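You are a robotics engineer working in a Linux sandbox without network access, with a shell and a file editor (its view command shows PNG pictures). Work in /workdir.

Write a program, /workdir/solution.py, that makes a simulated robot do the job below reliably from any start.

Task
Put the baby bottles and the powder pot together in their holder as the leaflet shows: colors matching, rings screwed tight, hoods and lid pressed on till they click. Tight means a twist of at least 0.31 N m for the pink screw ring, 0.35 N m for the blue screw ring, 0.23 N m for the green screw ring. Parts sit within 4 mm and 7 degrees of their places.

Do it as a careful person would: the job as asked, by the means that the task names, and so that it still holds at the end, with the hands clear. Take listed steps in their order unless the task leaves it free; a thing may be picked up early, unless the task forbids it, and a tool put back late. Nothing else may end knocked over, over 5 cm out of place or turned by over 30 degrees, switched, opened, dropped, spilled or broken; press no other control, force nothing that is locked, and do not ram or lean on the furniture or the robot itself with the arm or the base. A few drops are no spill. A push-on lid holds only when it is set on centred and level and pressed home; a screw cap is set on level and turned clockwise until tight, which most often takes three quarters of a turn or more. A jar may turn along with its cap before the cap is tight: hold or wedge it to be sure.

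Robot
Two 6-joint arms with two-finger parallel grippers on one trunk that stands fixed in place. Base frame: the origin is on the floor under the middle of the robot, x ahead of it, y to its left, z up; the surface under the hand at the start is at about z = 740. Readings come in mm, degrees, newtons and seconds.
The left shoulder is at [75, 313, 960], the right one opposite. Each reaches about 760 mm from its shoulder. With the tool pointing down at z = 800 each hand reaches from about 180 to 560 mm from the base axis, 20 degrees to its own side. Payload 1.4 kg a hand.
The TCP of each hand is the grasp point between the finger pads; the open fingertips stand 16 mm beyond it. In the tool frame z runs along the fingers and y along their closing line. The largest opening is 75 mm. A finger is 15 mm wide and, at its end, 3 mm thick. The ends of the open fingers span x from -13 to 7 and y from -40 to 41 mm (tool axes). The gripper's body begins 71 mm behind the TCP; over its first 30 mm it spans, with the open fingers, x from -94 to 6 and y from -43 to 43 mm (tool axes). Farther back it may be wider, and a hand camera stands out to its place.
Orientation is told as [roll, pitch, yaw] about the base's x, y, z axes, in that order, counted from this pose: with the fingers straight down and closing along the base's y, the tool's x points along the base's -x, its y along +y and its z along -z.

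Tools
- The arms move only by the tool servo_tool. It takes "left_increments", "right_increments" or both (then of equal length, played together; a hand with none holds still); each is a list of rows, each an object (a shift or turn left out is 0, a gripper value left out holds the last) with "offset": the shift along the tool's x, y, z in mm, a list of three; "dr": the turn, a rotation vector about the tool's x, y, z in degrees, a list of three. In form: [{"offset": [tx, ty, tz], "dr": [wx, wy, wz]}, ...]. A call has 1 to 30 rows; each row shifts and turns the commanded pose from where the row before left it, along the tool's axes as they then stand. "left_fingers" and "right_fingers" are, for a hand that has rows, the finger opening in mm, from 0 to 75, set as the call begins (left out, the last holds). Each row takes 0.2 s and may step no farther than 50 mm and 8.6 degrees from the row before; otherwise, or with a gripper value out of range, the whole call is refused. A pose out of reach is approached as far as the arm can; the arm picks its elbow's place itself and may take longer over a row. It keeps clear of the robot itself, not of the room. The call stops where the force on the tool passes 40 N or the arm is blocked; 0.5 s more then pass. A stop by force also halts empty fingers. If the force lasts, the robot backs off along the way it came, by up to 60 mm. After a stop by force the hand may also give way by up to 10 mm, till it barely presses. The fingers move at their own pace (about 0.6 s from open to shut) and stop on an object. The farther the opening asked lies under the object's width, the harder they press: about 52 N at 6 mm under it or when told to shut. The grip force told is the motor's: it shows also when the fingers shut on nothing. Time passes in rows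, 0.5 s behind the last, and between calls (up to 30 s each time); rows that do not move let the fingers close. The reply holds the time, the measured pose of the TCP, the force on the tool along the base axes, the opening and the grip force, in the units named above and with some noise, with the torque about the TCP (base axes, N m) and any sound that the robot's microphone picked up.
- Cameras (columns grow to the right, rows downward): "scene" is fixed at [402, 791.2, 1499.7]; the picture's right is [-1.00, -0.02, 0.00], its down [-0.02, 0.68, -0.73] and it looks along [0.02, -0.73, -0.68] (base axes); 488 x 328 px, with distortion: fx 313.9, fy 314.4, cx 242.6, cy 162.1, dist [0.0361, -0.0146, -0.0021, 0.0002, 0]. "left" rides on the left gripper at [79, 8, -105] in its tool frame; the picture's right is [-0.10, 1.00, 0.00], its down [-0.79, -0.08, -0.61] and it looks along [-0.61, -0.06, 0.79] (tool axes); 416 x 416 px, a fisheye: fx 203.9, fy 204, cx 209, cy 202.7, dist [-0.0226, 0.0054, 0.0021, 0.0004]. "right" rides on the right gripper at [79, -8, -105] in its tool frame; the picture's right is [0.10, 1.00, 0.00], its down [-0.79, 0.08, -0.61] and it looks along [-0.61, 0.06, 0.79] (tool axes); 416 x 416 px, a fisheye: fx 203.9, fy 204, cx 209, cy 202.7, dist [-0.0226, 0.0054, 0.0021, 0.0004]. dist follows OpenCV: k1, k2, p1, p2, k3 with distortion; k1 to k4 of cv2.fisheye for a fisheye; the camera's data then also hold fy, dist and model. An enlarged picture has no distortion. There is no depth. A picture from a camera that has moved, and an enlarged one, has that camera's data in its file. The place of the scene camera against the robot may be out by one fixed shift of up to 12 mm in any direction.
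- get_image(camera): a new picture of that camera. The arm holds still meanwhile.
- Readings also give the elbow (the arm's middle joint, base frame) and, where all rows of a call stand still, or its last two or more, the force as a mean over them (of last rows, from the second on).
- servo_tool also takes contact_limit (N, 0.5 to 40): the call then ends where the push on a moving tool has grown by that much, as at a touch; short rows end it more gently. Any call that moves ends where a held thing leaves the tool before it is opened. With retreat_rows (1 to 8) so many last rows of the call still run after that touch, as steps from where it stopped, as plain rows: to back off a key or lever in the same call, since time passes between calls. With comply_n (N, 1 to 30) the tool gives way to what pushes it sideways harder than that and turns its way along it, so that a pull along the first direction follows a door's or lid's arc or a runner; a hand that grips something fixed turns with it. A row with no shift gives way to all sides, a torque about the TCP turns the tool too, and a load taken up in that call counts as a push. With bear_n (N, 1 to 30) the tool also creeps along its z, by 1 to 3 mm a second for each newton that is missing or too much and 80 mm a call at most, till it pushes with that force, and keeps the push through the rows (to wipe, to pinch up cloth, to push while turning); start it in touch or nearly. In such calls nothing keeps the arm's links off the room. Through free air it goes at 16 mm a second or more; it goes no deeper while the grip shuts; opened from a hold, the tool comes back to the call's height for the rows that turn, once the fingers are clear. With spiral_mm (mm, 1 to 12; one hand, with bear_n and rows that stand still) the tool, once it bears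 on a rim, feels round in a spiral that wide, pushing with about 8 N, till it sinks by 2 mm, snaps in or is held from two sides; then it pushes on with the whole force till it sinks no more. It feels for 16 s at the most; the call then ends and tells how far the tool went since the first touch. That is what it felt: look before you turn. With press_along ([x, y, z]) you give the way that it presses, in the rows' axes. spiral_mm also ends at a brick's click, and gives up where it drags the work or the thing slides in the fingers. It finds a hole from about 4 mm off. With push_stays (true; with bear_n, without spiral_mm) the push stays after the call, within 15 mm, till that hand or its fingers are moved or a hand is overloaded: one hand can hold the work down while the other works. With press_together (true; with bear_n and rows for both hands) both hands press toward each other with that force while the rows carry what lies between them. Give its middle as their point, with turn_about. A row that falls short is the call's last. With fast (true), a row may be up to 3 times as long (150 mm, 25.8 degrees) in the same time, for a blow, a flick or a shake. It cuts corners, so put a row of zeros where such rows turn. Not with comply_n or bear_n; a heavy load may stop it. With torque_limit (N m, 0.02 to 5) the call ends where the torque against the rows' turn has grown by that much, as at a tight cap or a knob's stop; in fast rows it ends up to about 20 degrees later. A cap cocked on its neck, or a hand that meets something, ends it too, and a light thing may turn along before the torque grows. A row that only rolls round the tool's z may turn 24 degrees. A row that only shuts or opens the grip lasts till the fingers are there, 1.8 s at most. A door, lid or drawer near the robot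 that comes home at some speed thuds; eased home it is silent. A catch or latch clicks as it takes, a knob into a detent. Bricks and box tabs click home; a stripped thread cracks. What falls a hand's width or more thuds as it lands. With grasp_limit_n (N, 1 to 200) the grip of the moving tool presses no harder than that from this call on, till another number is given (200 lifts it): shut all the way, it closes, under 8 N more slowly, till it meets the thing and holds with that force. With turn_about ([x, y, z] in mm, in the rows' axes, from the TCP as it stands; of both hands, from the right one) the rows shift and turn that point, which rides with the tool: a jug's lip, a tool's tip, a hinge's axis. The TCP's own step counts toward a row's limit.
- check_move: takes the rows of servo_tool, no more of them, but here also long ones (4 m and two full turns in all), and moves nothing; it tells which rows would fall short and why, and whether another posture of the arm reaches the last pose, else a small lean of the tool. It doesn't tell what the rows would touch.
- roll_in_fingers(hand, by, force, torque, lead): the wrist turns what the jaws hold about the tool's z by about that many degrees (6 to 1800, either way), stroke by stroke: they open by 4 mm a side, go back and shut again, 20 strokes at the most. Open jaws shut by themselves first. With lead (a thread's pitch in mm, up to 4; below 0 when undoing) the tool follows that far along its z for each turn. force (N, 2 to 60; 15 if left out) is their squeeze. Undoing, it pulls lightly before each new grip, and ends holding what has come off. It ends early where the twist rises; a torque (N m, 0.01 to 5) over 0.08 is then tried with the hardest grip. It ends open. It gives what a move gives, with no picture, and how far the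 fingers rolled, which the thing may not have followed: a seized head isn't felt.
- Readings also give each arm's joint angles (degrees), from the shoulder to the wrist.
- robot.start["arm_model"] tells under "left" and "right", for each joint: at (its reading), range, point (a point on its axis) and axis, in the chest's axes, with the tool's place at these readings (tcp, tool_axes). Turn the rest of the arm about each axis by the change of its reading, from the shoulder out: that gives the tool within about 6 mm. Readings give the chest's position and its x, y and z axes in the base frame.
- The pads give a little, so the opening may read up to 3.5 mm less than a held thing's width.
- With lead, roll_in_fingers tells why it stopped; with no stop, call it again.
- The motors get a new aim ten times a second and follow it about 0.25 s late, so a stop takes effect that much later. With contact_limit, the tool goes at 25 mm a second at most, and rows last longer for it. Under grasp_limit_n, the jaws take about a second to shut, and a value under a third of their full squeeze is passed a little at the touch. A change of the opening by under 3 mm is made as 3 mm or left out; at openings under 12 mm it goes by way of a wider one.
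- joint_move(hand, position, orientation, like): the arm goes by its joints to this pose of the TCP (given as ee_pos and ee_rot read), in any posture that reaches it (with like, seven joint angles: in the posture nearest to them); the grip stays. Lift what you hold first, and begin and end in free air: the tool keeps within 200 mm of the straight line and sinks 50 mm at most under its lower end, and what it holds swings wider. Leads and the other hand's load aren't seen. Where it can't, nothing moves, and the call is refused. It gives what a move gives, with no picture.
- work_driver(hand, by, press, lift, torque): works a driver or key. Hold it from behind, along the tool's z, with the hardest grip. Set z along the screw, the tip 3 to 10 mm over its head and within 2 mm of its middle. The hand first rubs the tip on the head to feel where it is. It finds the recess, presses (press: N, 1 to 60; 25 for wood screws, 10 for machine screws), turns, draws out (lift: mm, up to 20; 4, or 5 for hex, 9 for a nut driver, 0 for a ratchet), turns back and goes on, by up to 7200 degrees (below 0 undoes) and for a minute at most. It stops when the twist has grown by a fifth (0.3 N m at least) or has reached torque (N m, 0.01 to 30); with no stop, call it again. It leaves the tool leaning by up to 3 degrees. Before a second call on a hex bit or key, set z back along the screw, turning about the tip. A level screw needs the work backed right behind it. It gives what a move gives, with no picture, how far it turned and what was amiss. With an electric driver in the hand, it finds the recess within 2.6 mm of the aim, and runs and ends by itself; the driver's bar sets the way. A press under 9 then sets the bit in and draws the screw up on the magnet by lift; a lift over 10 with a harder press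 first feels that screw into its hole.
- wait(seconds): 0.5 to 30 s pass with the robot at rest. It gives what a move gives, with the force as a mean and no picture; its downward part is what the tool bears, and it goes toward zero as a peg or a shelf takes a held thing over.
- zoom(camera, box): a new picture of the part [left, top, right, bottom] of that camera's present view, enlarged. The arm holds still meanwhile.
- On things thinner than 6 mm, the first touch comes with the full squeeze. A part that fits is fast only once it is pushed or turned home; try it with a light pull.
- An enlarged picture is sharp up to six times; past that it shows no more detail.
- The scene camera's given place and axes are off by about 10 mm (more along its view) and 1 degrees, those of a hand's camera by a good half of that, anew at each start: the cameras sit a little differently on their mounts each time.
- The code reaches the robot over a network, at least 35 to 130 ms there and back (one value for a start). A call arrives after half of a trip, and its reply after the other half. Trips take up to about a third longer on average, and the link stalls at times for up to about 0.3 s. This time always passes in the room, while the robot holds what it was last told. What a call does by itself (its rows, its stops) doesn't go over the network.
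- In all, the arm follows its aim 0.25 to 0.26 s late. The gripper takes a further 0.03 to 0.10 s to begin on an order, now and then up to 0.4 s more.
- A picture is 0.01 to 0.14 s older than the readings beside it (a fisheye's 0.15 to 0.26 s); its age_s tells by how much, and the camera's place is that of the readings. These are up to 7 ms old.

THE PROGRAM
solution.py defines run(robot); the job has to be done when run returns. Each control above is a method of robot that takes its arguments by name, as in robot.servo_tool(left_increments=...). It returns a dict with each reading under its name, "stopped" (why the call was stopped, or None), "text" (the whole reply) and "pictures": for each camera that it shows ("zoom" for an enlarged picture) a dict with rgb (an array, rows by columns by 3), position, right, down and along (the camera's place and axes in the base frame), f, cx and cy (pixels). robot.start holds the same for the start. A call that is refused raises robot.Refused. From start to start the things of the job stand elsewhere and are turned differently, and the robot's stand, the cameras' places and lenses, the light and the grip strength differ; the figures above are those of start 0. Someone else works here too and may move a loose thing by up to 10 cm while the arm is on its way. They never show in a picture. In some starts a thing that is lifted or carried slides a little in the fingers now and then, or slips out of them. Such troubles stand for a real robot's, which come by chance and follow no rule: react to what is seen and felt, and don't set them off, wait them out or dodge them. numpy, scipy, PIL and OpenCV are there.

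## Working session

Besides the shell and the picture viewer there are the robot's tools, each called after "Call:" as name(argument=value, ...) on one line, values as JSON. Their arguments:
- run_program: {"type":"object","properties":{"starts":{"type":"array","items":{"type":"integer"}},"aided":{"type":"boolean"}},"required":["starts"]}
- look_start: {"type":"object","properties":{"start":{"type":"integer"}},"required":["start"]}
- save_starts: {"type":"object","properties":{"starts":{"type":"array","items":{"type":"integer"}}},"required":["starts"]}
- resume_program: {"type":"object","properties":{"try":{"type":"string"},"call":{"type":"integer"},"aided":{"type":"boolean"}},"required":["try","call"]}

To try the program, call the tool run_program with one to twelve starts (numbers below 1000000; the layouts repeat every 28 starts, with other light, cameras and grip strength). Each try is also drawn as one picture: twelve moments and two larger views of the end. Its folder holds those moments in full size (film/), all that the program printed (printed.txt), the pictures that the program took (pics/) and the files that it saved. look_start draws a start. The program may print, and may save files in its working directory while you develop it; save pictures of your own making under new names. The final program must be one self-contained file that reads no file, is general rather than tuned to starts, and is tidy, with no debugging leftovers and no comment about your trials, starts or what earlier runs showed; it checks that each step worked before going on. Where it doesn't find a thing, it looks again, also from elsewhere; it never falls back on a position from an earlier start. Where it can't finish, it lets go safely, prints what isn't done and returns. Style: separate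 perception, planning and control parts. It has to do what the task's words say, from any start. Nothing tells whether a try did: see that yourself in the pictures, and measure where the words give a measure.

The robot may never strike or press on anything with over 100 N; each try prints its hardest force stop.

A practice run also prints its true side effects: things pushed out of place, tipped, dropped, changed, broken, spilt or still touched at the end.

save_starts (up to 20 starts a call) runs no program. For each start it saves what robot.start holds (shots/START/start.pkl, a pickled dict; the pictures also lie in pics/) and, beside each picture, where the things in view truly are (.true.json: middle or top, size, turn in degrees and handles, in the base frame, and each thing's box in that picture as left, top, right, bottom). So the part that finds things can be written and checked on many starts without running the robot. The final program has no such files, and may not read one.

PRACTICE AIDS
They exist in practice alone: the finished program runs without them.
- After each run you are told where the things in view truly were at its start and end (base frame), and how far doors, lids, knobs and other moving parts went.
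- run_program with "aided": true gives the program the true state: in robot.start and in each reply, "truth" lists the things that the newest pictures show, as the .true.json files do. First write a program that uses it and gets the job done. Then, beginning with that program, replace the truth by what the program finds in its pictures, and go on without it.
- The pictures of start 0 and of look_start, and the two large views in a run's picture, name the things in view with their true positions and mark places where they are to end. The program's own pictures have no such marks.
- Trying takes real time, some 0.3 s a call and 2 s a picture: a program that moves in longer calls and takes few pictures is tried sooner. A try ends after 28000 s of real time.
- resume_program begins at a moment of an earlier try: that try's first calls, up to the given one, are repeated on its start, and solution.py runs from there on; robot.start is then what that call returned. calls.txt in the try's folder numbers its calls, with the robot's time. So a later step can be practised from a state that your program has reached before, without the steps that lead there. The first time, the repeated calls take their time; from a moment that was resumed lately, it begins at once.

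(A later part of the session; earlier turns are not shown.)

View /workdir/view/a.png

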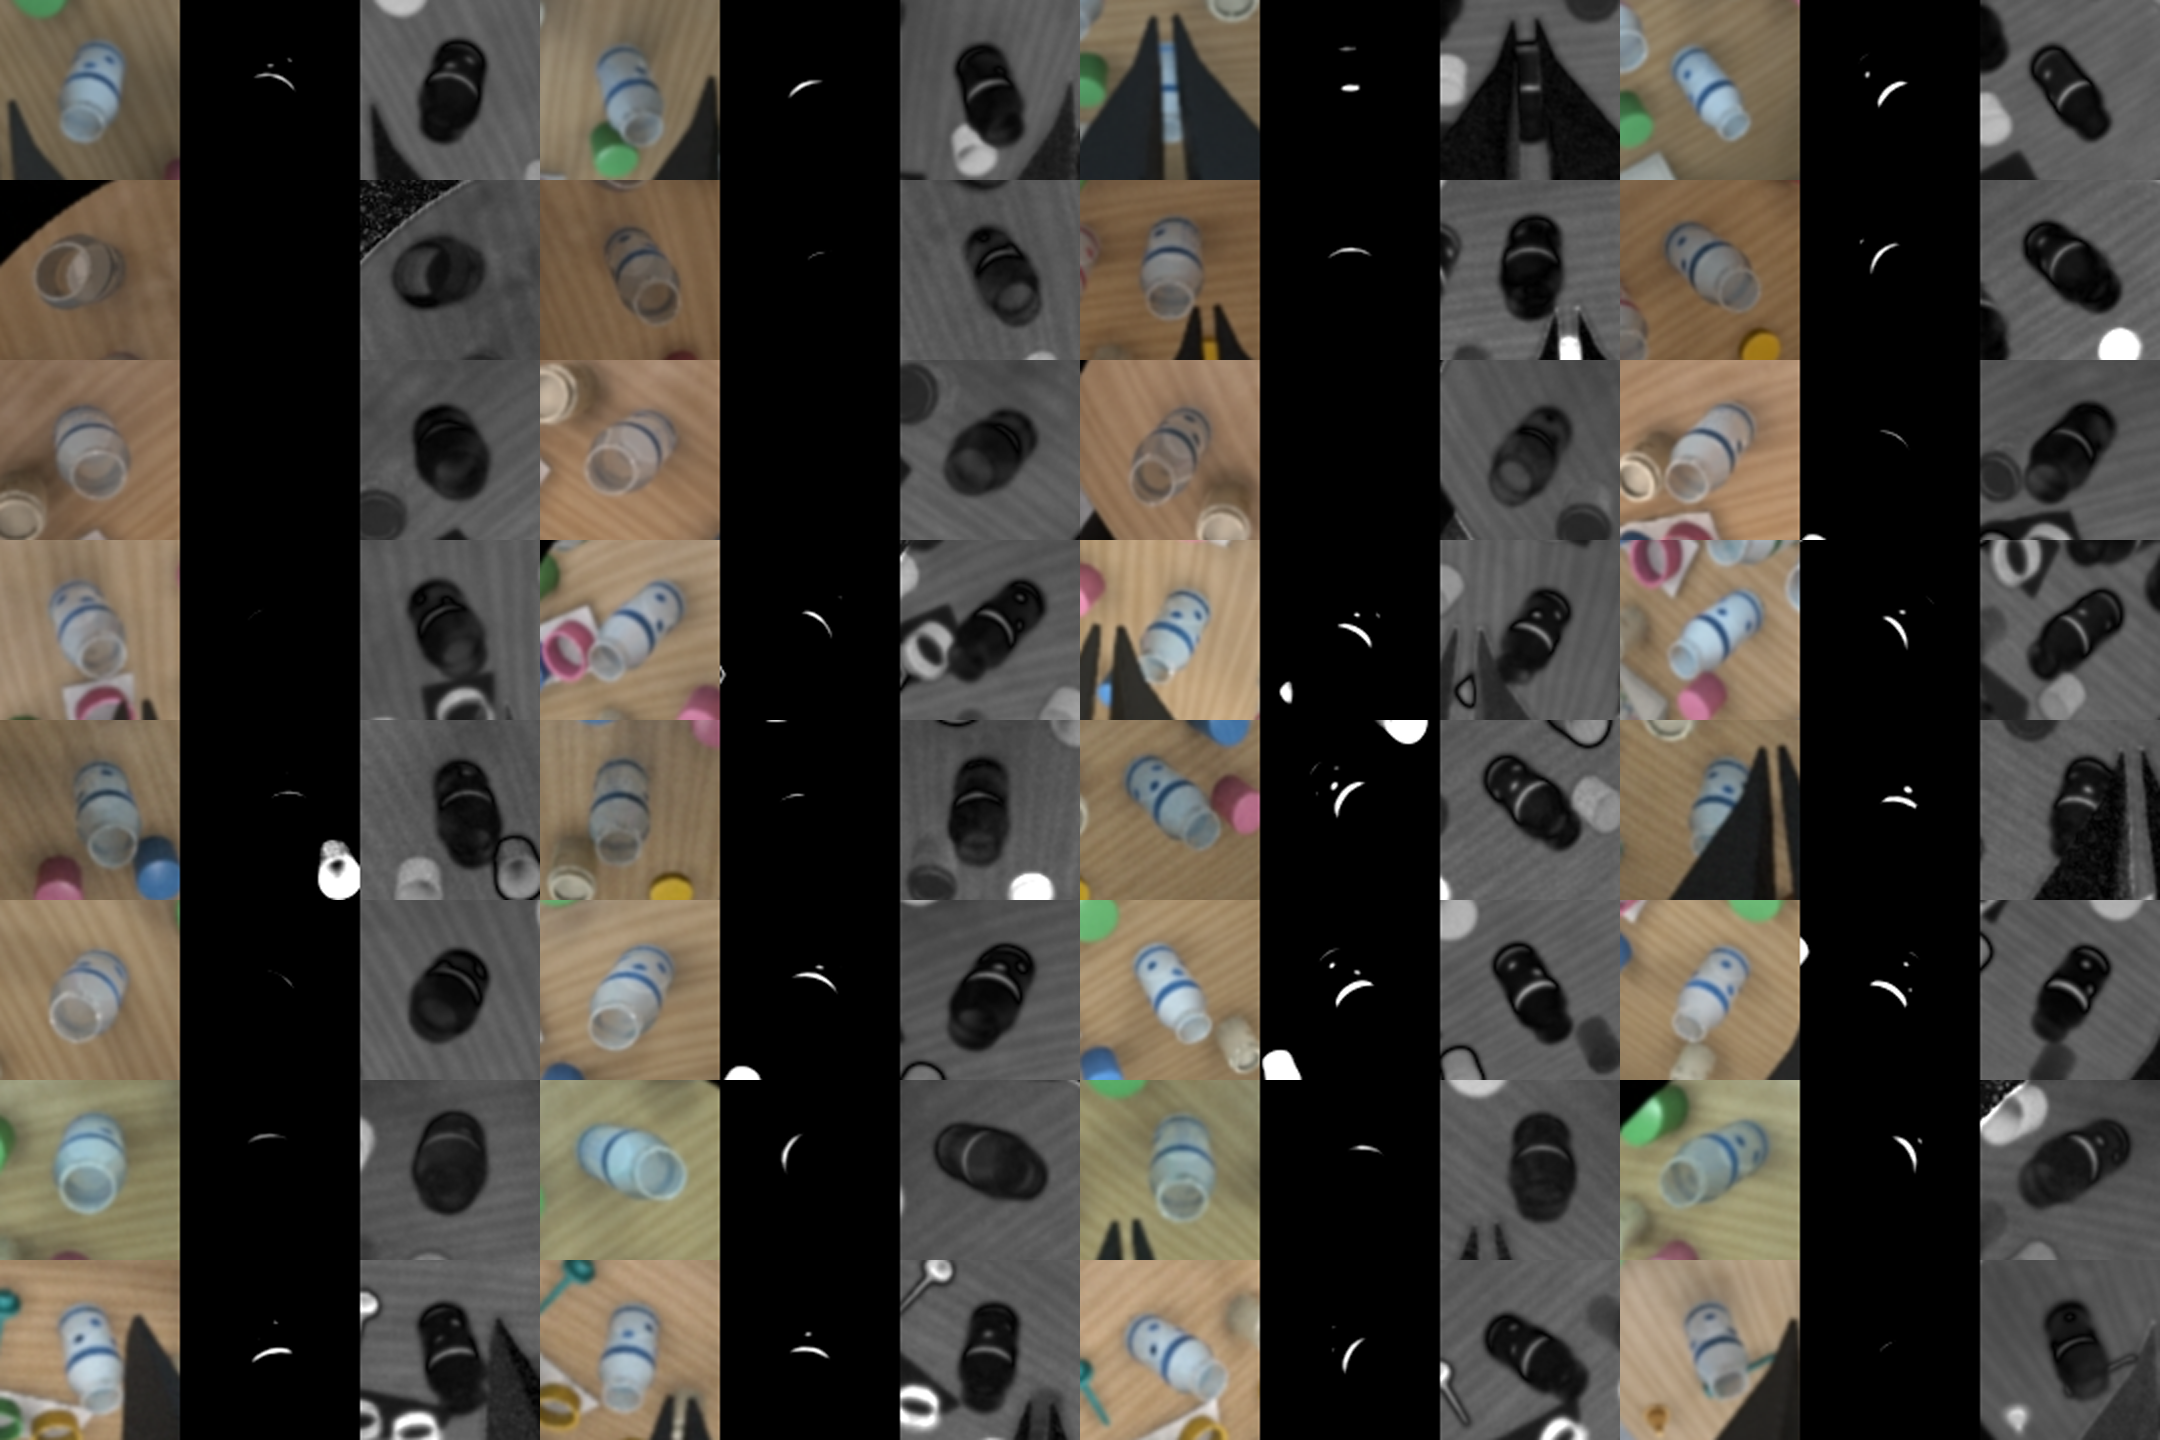

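```bash
cd /workdir; ls -la src dev exp; wc -l src/*; cat src/a_geometry.py src/b_models.py
```

```text
dev:
total 1936
drwxr-xr-x  2 agent agent   4096 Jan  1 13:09 .
drwxr-xr-x 11 agent agent   4096 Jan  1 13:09 ..
-rw-r--r--  1 agent agent   3285 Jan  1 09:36 b.py
-rw-r--r--  1 agent agent    819 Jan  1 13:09 bb.py
-rw-r--r--  1 agent agent   1488 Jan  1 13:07 bias.py
-rwxr-xr-x  1 agent agent    179 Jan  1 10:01 build.sh
-rw-r--r--  1 agent agent 298320 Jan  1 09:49 cal2.pkl
-rw-r--r--  1 agent agent 209611 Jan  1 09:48 cal20.pkl
-rw-r--r--  1 agent agent 267578 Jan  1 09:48 cal8.pkl
-rw-r--r--  1 agent agent 298354 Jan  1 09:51 calb2.pkl
-rw-r--r--  1 agent agent 210056 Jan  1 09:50 calb20.pkl
-rw-r--r--  1 agent agent 267612 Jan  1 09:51 calb8.pkl
-rw-r--r--  1 agent agent   1042 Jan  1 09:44 col.py
-rw-r--r--  1 agent agent   4427 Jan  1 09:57 fing.py
-rw-r--r--  1 agent agent   1485 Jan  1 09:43 fr.py
-rw-r--r--  1 agent agent   2339 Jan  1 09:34 k.py
-rw-r--r--  1 agent agent    869 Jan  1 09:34 kin0.py
-rw-r--r--  1 agent agent   1716 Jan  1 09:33 lay.py
-rw-r--r--  1 agent agent   3177 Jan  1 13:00 lib.py
-rw-r--r--  1 agent agent    414 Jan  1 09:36 mm.py
-rw-r--r--  1 agent agent    920 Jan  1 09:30 mont.py
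-rw-r--r--  1 agent agent   4307 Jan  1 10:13 o1.txt
-rw-r--r--  1 agent agent   4225 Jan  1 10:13 o2.txt
-rw-r--r--  1 agent agent  10678 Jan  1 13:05 o3.txt
-rw-r--r--  1 agent agent  10898 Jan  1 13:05 o4.txt
-rw-r--r--  1 agent agent   3109 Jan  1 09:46 pnp.py
-rw-r--r--  1 agent agent   1001 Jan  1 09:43 prof.py
-rw-r--r--  1 agent agent   1199 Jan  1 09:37 rect.py
-rw-r--r--  1 agent agent   2422 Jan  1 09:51 reg.py
-rw-r--r--  1 agent agent    578 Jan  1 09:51 reg2.py
-rw-r--r--  1 agent agent   3144 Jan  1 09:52 reg3.py
-rw-r--r--  1 agent agent   1553 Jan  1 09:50 repnp.py
-rw-r--r--  1 agent agent   4477 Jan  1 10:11 stock0.pkl
-rw-r--r--  1 agent agent   4311 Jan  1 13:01 stock1.pkl
-rw-r--r--  1 agent agent   4311 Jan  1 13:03 stock10.pkl
-rw-r--r--  1 agent agent   4135 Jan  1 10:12 stock11.pkl
-rw-r--r--  1 agent agent   4477 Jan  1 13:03 stock12.pkl
-rw-r--r--  1 agent agent   4311 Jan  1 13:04 stock13.pkl
-rw-r--r--  1 agent agent   4311 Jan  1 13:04 stock14.pkl
-rw-r--r--  1 agent agent   4311 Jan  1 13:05 stock15.pkl
-rw-r--r--  1 agent agent   4311 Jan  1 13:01 stock16.pkl
-rw-r--r--  1 agent agent   4311 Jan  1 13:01 stock17.pkl
-rw-r--r--  1 agent agent   4311 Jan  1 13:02 stock18.pkl
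-rw-r--r--  1 agent agent   4311 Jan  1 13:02 stock19.pkl
-rw-r--r--  1 agent agent   4311 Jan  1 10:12 stock2.pkl
-rw-r--r--  1 agent agent   4311 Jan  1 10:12 stock20.pkl
-rw-r--r--  1 agent agent   4477 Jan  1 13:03 stock21.pkl
-rw-r--r--  1 agent agent   4477 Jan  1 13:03 stock22.pkl
-rw-r--r--  1 agent agent   4477 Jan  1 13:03 stock23.pkl
-rw-r--r--  1 agent agent   4311 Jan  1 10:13 stock24.pkl
-rw-r--r--  1 agent agent   4311 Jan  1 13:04 stock25.pkl
-rw-r--r--  1 agent agent   4477 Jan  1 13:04 stock26.pkl
-rw-r--r--  1 agent agent   4477 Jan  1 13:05 stock27.pkl
-rw-r--r--  1 agent agent   4311 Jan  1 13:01 stock3.pkl
-rw-r--r--  1 agent agent   4477 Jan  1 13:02 stock4.pkl
-rw-r--r--  1 agent agent   4477 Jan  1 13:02 stock5.pkl
-rw-r--r--  1 agent agent   4311 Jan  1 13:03 stock6.pkl
-rw-r--r--  1 agent agent   4311 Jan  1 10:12 stock7.pkl
-rw-r--r--  1 agent agent   4477 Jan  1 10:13 stock8.pkl
-rw-r--r--  1 agent agent   4311 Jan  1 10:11 stock9.pkl
-rw-r--r--  1 agent agent    238 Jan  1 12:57 sv.py
-rw-r--r--  1 agent agent    462 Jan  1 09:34 t1.py
-rw-r--r--  1 agent agent    327 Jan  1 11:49 t10.py
-rw-r--r--  1 agent agent    845 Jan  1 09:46 t2.py
-rw-r--r--  1 agent agent    649 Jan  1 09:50 t3.py
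-rw-r--r--  1 agent agent    685 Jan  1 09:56 t4.py
-rw-r--r--  1 agent agent    189 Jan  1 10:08 t5.py
-rw-r--r--  1 agent agent    517 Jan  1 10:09 t6.py
-rw-r--r--  1 agent agent    962 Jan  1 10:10 t7.py
-rw-r--r--  1 agent agent    631 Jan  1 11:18 t8.py
-rw-r--r--  1 agent agent    764 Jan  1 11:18 t9.py
-rw-r--r--  1 agent agent    802 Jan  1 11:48 top.py
-rw-r--r--  1 agent agent    568 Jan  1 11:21 v.py

exp:
total 60
drwxr-xr-x  2 agent agent 4096 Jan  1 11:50 .
drwxr-xr-x 11 agent agent 4096 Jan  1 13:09 ..
-rw-r--r--  1 agent agent 6266 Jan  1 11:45 common.py
-rw-r--r--  1 agent agent 2358 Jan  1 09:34 e1.py
-rw-r--r--  1 agent agent  744 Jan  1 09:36 e2.py
-rw-r--r--  1 agent agent 1013 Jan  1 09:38 e3.py
-rw-r--r--  1 agent agent 1731 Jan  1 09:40 e4.py
-rw-r--r--  1 agent agent  714 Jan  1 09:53 e5.py
-rw-r--r--  1 agent agent 1389 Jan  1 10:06 e6.py
-rw-r--r--  1 agent agent 1394 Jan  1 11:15 p1.py
-rw-r--r--  1 agent agent 4217 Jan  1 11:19 p2.py
-rw-r--r--  1 agent agent 3343 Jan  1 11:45 p3.py
-rw-r--r--  1 agent agent 1045 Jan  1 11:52 p4.py

src:
total 60
drwxr-xr-x  2 agent agent  4096 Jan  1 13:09 .
drwxr-xr-x 11 agent agent  4096 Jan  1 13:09 ..
-rw-r--r--  1 agent agent  7133 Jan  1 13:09 a_geometry.py
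-rw-r--r--  1 agent agent 10764 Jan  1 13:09 b_models.py
-rw-r--r--  1 agent agent 13868 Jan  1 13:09 c_vision.py
-rw-r--r--  1 agent agent  4327 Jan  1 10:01 d_calibration.py
-rw-r--r--  1 agent agent  5856 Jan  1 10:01 h_control.py
  207 src/a_geometry.py
  218 src/b_models.py
  276 src/c_vision.py
   91 src/d_calibration.py
  135 src/h_control.py
  927 total
"""Assembles a baby bottle set in its holder with two soft-jointed arms.

Sections: geometry, models, perception, planning, control and the job itself.
Lengths are in mm, angles in degrees, poses are 4 x 4 matrices in the base frame.
"""
import itertools
from dataclasses import dataclass, field

import cv2
import numpy as np
from scipy import ndimage
from scipy.linalg import block_diag
from scipy.optimize import least_squares
from scipy.spatial import ConvexHull
from scipy.spatial.transform import Rotation

# =============================================================================
# Geometry
# =============================================================================

X, Y, Z = np.eye(3)
TABLE = 740.0
SIDE = {"left": 1, "right": -1}
DOWN = np.diag([-1.0, 1.0, -1.0])

UPPER_ARM = 264.0
FOREARM = np.array([245.0, 0.0, 60.0])
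WRIST_LINK = 74.0
WRIST_TO_TCP = np.array([44.0, 0.0, 166.3])
JOINT_MIN = np.array([-148.0, -88.0, 14.0, -88.0, 2.0, -118.0])
JOINT_MAX = np.array([173.0, 118.0, 175.0, 88.0, 178.0, 118.0])


def unit(v):
    v = np.asarray(v, float)
    return v / np.maximum(np.linalg.norm(v, axis=-1, keepdims=True), 1e-12)


def length(v):
    return np.linalg.norm(v, axis=-1)


def wrap(angle):
    return (angle + 180.0) % 360.0 - 180.0


def heading(v):
    return np.degrees(np.arctan2(v[..., 1], v[..., 0]))


def direction(angle):
    a = np.radians(angle)
    return np.stack([np.cos(a), np.sin(a), 0.0 * a], -1)


def angle_between(a, b):
    return np.degrees(np.arccos(np.clip(np.sum(unit(a) * unit(b), -1), -1, 1)))


def flat(v):
    return np.asarray(v, float) * [1.0, 1.0, 0.0]


def ramp(x, low, high):
    return np.clip((x - low) / (high - low), 0.0, 1.0)


def about(axis, angle):
    """Rotations about the coordinate axis 0, 1 or 2; the angle may be an array."""
    a = np.radians(np.asarray(angle, float))
    i, j = (axis + 1) % 3, (axis + 2) % 3
    m = np.zeros(a.shape + (3, 3))
    m[..., axis, axis] = 1.0
    m[..., i, i] = m[..., j, j] = np.cos(a)
    m[..., j, i] = np.sin(a)
    m[..., i, j] = -np.sin(a)
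    return m


def turn(vector):
    return Rotation.from_rotvec(vector, degrees=True).as_matrix()


def turn_vector(matrix):
    return Rotation.from_matrix(matrix).as_rotvec(degrees=True)


def align(a, b):
    """The smallest rotation that takes direction a to direction b."""
    axis = np.cross(a, b)
    if length(axis) < 1e-9:
        axis = np.cross(a, [0.6, 0.8, 0.0])
    return turn(unit(axis) * angle_between(a, b))


def pose(position=(0.0, 0.0, 0.0), rotation=np.eye(3)):
    position, rotation = np.asarray(position, float), np.asarray(rotation, float)
    t = np.zeros(np.broadcast_shapes(position.shape[:-1], rotation.shape[:-2]) + (4, 4))
    t[..., :3, :3], t[..., :3, 3], t[..., 3, 3] = rotation, position, 1.0
    return t


def rotated(rotation, v):
    return np.einsum("...ij,...j->...i", rotation, v)


def inverse(t):
    back = np.swapaxes(t[..., :3, :3], -1, -2)
    return pose(-rotated(back, t[..., :3, 3]), back)


def apply(t, points):
    """One point or a list of points, moved by one pose or by each of several."""
    points = np.asarray(points, float)
    moved = points @ np.swapaxes(t[..., :3, :3], -1, -2)
    return moved + (t[..., :3, 3] if points.ndim == 1 else t[..., None, :3, 3])


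def shifted(t, offset):
    return pose(t[..., :3, 3] + offset, t[..., :3, :3])


def turned(t, rotation, centre):
    return pose(centre + rotated(rotation, t[..., :3, 3] - centre), rotation @ t[..., :3, :3])


def blend(a, b, share):
    """Poses on the straight way from a to b."""
    share = np.asarray(share, float)[..., None]
    swing = turn_vector(a[:3, :3].T @ b[:3, :3])
    return pose(a[:3, 3] + share * (b[:3, 3] - a[:3, 3]), a[:3, :3] @ turn(share * swing))


def tool_rotation(yaw, lean):
    """Fingers closing level; a positive lean swings them away from the camera's side."""
    return about(2, yaw) @ about(1, -np.asarray(lean, float)) @ DOWN


def arm_base(hand):
    return np.array([60.0, 300.0 * SIDE[hand], 960.0])


def arm_chain(hand, q):
    """Tool pose, joint origins and joint axes for one or many sets of joint angles."""
    s, q = SIDE[hand], np.asarray(q, float)
    r1 = about(2, -s * q[..., 0])
    r2 = r1 @ about(1, q[..., 1])
    r3 = r2 @ about(1, q[..., 2] - 90)
    r4 = r3 @ about(1, q[..., 3] - 90)
    r5 = r4 @ about(0, s * (q[..., 4] - 90))
    tool = r5 @ about(2, s * q[..., 5]) @ DOWN
    shoulder = arm_base(hand) + 20.0 * r1[..., 0]
    elbow = shoulder + UPPER_ARM * r2[..., 2]
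    knuckle = elbow + r3 @ FOREARM
    wrist = knuckle - WRIST_LINK * r4[..., 2]
    origins = np.stack([arm_base(hand) + 0 * wrist, shoulder, elbow, knuckle, wrist, wrist], -2)
    pitch = r1[..., 1]
    axes = np.stack([-s * r1[..., 2], pitch, pitch, pitch, s * r4[..., 0], s * r5[..., 2]], -2)
    return pose(wrist + tool @ WRIST_TO_TCP, tool), origins, axes


def forward(hand, q):
    return arm_chain(hand, q)[0]


def inverse_kinematics(hand, t):
    """Joint angles for one or many tool poses; NaN where the arm is too short."""
    s, r = SIDE[hand], t[..., :3, :3]
    wrist = t[..., :3, 3] - r @ WRIST_TO_TCP - arm_base(hand)
    azimuth = heading(wrist)
    local = about(2, -azimuth) @ r
    pitch = np.degrees(np.arctan2(local[..., 0, 2], local[..., 2, 2])) % 360
    swing = np.degrees(np.arcsin(np.clip(local[..., 1, 2], -1, 1)))
    roll = heading((about(0, -swing) @ about(1, 180 - pitch) @ local @ DOWN)[..., 0])
    out = length(wrist[..., :2]) - 20.0 - WRIST_LINK * np.sin(np.radians(pitch))
    up = wrist[..., 2] - WRIST_LINK * np.cos(np.radians(pitch))
    fore = length(FOREARM)
    cosine = (out ** 2 + up ** 2 - UPPER_ARM ** 2 - fore ** 2) / (2 * UPPER_ARM * fore)
    bend = np.arccos(np.where(np.abs(cosine) <= 1, cosine, np.nan))
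    q2 = np.degrees(np.arctan2(out, up) - np.arctan2(fore * np.sin(bend), UPPER_ARM + fore * cosine))
    q3 = np.degrees(bend + np.arctan2(FOREARM[2], FOREARM[0]))
    return np.stack([-s * azimuth, q2, q3, pitch - q2 - q3, 90 + s * swing, s * roll], -1)


def joint_room(q):
    """Degrees left to the nearest joint limit; negative where the pose is out of reach."""
    return np.nan_to_num(np.minimum(q - JOINT_MIN, JOINT_MAX - q).min(-1), nan=-99.0)


def jacobian(hand, q, point=None):
    """Shift of a point on the tool and turn of the tool, per degree of each joint."""
    tool, origins, axes = arm_chain(hand, q)
    point = tool[:3, 3] if point is None else point
    return np.vstack([np.radians(1.0) * np.cross(axes, point - origins).T, axes.T])


def gravity_load(hand, q):
    """Rough torque in N m that the arm's own weight puts on each joint."""
    tool, origins, axes = arm_chain(hand, q)
    o = np.moveaxis(origins, -2, 0)
    masses = [((o[1] + o[2]) / 2, 1.4), ((o[2] + o[3]) / 2, 1.0), (o[3], 0.45), (o[4], 0.4),
              (apply(tool, [-44.0, 0.0, -100.0]), 0.8)]
    load = np.zeros(np.shape(q))
    for link, (centre, mass) in enumerate(masses, 2):
        moment = np.cross(centre[..., None, :] - origins, -9.81e-3 * mass * Z)
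        load[..., :link] += np.sum(moment * axes, -1)[..., :link]
    return load


# =============================================================================
# Models of the parts and of the gripper
# =============================================================================

def box(xs, ys, zs):
    return list(itertools.product(xs, ys, zs))


def along(corners, spacing):
    """Points about evenly spread along a polyline, with its direction at each."""
    corners = np.asarray(corners, float)
    points, tangents = [], []
    for a, b in zip(corners, corners[1:]):
        count = max(1, int(round(length(b - a) / spacing)))
        points.append(a + np.outer((np.arange(count) + 0.5) / count, b - a))
        tangents.append(np.tile(unit(b - a), (count, 1)))
    return np.vstack(points), np.vstack(tangents)


class Shape:
    """A body of revolution. Its profile runs (radius, height) from the bottom, round the outside.

    painted lists the profile's segments that bear the part's colour (all, if left out). The largest patch of
    that colour has its middle at the height mark and shows an area of about patch mm2. bulk is the profile
    of what else must not be touched.
    """
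    HALO = 50

    def __init__(self, profile, patch, mark, painted=None, centre=None, bulk=()):
        self.profile = np.array(profile, float)
        self.start, self.end = self.profile[:-1], self.profile[1:]
        step = unit(self.end - self.start)
        self.normal = np.c_[step[:, 1], -step[:, 0]]
        count = len(self.start)
        self.painted = np.isin(np.arange(count), range(count) if painted is None else painted)
        self.radius, self.height = self.profile.max(0)
        self.middle, self.span = self.height / 2 * Z, np.hypot(self.radius, self.height / 2)
        self.patch, self.mark = patch, mark * Z
        self.centre = (self.height / 2 if centre is None else centre) * Z
        rim = np.vstack([along(line, 0.5)[0] for line in (profile, bulk) if len(line)])
        widths = np.full(int(self.height) + 2 * self.HALO, -1.0)
        np.maximum.at(widths, np.round(rim[:, 1]).astype(int) + self.HALO, rim[:, 0])
        self.reach = widths.max()
        self.distances = ndimage.distance_transform_edt(np.arange(self.reach + self.HALO) > widths[:, None] + 0.5)
        levels = np.flatnonzero(widths >= 0)
        levels = np.unique(np.r_[levels[::15], levels[-1], np.flatnonzero(widths == self.reach)[[0, -1]]])
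        self.skin = np.vstack([widths[z] * direction(np.arange(0, 360, 30)) + (z - self.HALO) * Z for z in levels])

    def distance(self, points):
        """How far points in the shape's own frame lie from it, up to about HALO."""
        index = np.stack([points[..., 2] + self.HALO, length(points[..., :2])]) + 0.5
        z, r = (np.clip(i, 0, size - 1).astype(int) for i, size in zip(index, self.distances.shape))
        return self.distances[z, r]

    def hit(self, eye, rays):
        """For each ray from the eye: its multiple at the first hit (inf if none) and the segment."""
        (r0, z0), (r1, z1) = self.start.T, self.end.T
        level = z0 == z1
        slope = (r1 - r0) / np.where(level, 1.0, z1 - z0)
        rise = np.where(np.abs(rays[:, 2:]) < 1e-9, 1e-9, rays[:, 2:])
        at_eye = r0 + slope * (eye[2] - z0)
        a = np.sum(rays[:, :2] ** 2, 1)[:, None] - (slope * rise) ** 2
        b = (rays[:, :2] @ eye[:2])[:, None] - slope * rise * at_eye
        c = eye[:2] @ eye[:2] - at_eye ** 2
        root = np.sqrt(np.where(b * b - a * c >= 0, b * b - a * c, np.nan))
        a = np.where(np.abs(a) < 1e-12, 1e-12, a)
        t = np.stack([(-b - root) / a, (-b + root) / a])
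        z = eye[2] + t * rise
        t = np.where((t > 0) & ((z - z0) * (z - z1) <= 0), t, np.inf).min(0)
        plane = (z0 - eye[2]) / rise
        r = np.hypot(eye[0] + plane * rays[:, :1], eye[1] + plane * rays[:, 1:2])
        t = np.where(level, np.where((plane > 0) & ((r - r0) * (r - r1) <= 0), plane, np.inf), t)
        return t.min(1), t.argmin(1)

    def edges(self, eye, spacing):
        """Points and tangents of the rims and outlines that may show from the eye."""
        points, tangents = [], []
        for i in range(1, len(self.start)):
            r, z = self.profile[i]
            before, after = self.normal[i - 1], self.normal[i]
            ring = direction(np.linspace(0, 360, int(np.clip(6.3 * r / spacing, 8, 90)), endpoint=False))
            rim = r * ring + z * Z
            sight = eye - rim
            faces = [n[0] * np.sum(ring * sight, 1) + n[1] * sight[:, 2] > 0 for n in (before, after)]
            marked = before @ after < 0.75 or self.painted[i - 1] != self.painted[i]
            shows = (faces[0] != faces[1]) | (faces[0] & marked)
            points.append(rim[shows])
            tangents.append(np.cross(Z, ring[shows]))
        for a, b, n in zip(self.start, self.end, self.normal):
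            if n[0] < 0.05:
                continue
            cosine = (n[0] * a[0] + n[1] * (a[1] - eye[2])) / (n[0] * max(length(eye[:2]), 1e-6))
            count = int(min(length(b - a) / spacing, 30))
            if abs(cosine) < 1 and count:
                r, z = (a + np.outer((np.arange(count) + 0.5) / count, b - a)).T
                for sign in (-1, 1):
                    out = direction(heading(eye) + sign * np.degrees(np.arccos(cosine)))
                    points.append(np.outer(r, out) + np.outer(z, Z))
                    tangents.append(np.tile(unit((b - a)[0] * out + (b - a)[1] * Z), (count, 1)))
        return np.vstack(points), np.vstack(tangents)


SHAPES = {
    "bottle": Shape([(0, 0), (24.2, 0), (25.6, 1.5), (25.6, 11.5), (25.8, 18.5), (25.6, 70.2), (25.8, 81.5),
                     (25.6, 84), (17.6, 98), (17.6, 112), (15.6, 112), (15.6, 98), (0, 98)],
                    560, 76, painted=[3, 5], centre=80, bulk=[(26, 0), (26, 92)]),
    "pot": Shape([(0, 0), (24.5, 0), (26, 1.5), (26, 52), (21.8, 52), (21.8, 61), (18.6, 61), (18.6, 52),
                  (0, 52)], 3200, 32, centre=50),
    "vent": Shape([(0, 0), (3.6, 0), (3.6, 81), (10.5, 81), (14.3, 84), (14.3, 87), (17.5, 87), (17.5, 90),
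                   (9, 90), (9, 100), (0, 100)], 1050, 72, centre=88),
    "teat": Shape([(0, 0), (17.5, 0), (17.5, 2.5), (13.4, 2.5), (13.4, 12), (12.4, 15.7), (10, 19.5), (7, 23),
                   (5.5, 27), (5.1, 28.5), (5.6, 31.5), (3.5, 36), (0, 36)], 1000, 9, centre=8),
    "ring": Shape([(19, 0), (26, 0), (26, 13.3), (21.9, 13.3), (21.9, 21.5), (14.3, 21.5), (14.3, 13.3),
                   (19, 13.3), (19, 0)], 1900, 11, centre=15),
    "hood": Shape([(0, 0), (26, 0), (25.4, 41), (23, 43), (12, 44.5), (0, 45)], 3000, 23, centre=30),
    "lid": Shape([(0, 0), (26, 0), (26, 11), (25, 12), (0, 12)], 2200, 6),
    "well": Shape([(27.4, 0), (32.2, 0), (32.2, 26), (30.2, 26), (27.4, 23.5), (27.4, 0)], 2200, 13, centre=20,
                  bulk=[(50, -8), (50, 0)]),
}
PLATE = 8.0
WELL_PITCH = 80.0
WELL_ORDER = ("pink", "blue", "green", "yellow")
WELL_OFFSETS = WELL_PITCH * (np.arange(4) - 1.5)
BOTTLE_COLOURS = WELL_ORDER[:3]
KIT = ([("well", colour) for colour in WELL_ORDER]
       + [(kind, colour) for kind in ("bottle", "ring", "hood") for colour in BOTTLE_COLOURS]
       + [("pot", "cream"), ("lid", "yellow")] + 3 * [("vent", "teal"), ("teat", "amber")])


@dataclass(eq=False)
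class Part:
    """A thing of the set. Its pose's z runs along its axis; well is the one that it sits in, once it does."""
    kind: str
    colour: str
    pose: np.ndarray
    well: "Part" = None

    @property
    def shape(self):
        return SHAPES[self.kind]

    @property
    def foot(self):
        return self.pose[:3, 3]

    @property
    def centre(self):
        return apply(self.pose, self.shape.centre)

    @property
    def axis(self):
        return self.pose[:3, 2]

    @property
    def skin(self):
        return apply(self.pose, self.shape.skin)

    @property
    def name(self):
        return f"{self.colour} {self.kind}"

    def at(self, place):
        return Part(self.kind, self.colour, place)


class Block:
    """A convex body, given by its corners."""

    def __init__(self, corners):
        self.middle = np.mean(corners, 0)
        self.span = length(corners - self.middle).max()
        self.planes = np.unique(ConvexHull(corners).equations.round(6), axis=0)

    def hit(self, eye, rays):
        toward = rays @ self.planes[:, :3].T
        t = -(self.planes[:, :3] @ eye + self.planes[:, 3]) / np.where(np.abs(toward) < 1e-9, 1e-9, toward)
        enter, leave = np.where(toward < 0, t, -np.inf).max(1), np.where(toward >= 0, t, np.inf).min(1)
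        return np.where((enter < leave) & (enter > 0), enter, np.inf), np.zeros(len(rays), int)


# One finger in tool axes, with y counted outward from its pad. The edges are those that its camera sees.
FINGER_EDGES = ([(-45.3, 1.9, -30), (-35.1, 1.2, -19), (-25, 0.5, -8), (-17.8, 0, 0), (-13.4, 0, 5), (-7.9, 0, 12)],
                [(7.5, 0.5, 13), (7.5, 2, 13)],
                [(7.5, 2.5, 11), (7.7, 3.5, 4), (7.4, 5, -3), (7.4, 6.7, -13), (8.3, 12, -28), (8.2, 18.3, -43)])
FINGER_PIECES = (box([-8, 8], [-0.3, 3], [14]) + box([-30, 8], [-0.3, 7.2], [-13]),
                 box([-30, 8], [0, 7.2], [-13]) + box([-96, 9], [1, 28], [-58, -72]) + box([-96], [1, 12], [-46]))
PALM = (Block(box([-96, 10], [-48, 48], [-103, -62])), Block(box([-75, -12], [-32, 32], [-230, -100])))
FINGERTIP = 15.0
WIDEST = 75.0


def finger_points(points, opening):
    """Points of one finger as they lie on both fingers at an opening."""
    shifted_out = np.asarray(points, float) + opening / 2 * Y
    return np.vstack([shifted_out, shifted_out * [1, -1, 1]])


def gripper_blocks(opening):
    pieces = [half for piece in FINGER_PIECES for half in np.split(finger_points(piece, opening), 2)]
    return [Block(piece) for piece in pieces] + list(PALM)


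# Sections of a finger as (z, lowest x, thickness).
FINGER_SECTIONS = ((FINGERTIP, -7, 2.5), (7, -12, 3), (-2, -19, 5), (-11, -28, 6.5), (-20, -36, 9), (-30, -45, 12),
                   (-35, -62, 14), (-40, -79, 17), (-46, -96, 20), (-58, -96, 28))


def gripper_balls(hand, opening):
    """Middles (tool axes) and radii of balls that together stand for the fingers, palm, wrist and camera."""
    finger = [(x, y, z) for z, low, thickness in FINGER_SECTIONS
              for x in np.linspace(low, 8, int((8 - low) / 13) + 2) for y in (0, thickness)]
    palm = box(np.linspace(-86, 0, 6), np.linspace(-38, 38, 5), [-72, -93])
    wrist = box([-44], [0], [-125, -166, -200])
    camera = [(x, 8 * SIDE[hand], -126) for x in (15, 35, 55)] + [(84, 8 * SIDE[hand], -121)]
    radii = 2 * len(finger) * [0] + len(palm) * [11] + len(wrist) * [38] + [14, 14, 14, 21]
    return np.vstack([finger_points(finger, opening), palm, wrist, camera]), np.array(radii, float)
```

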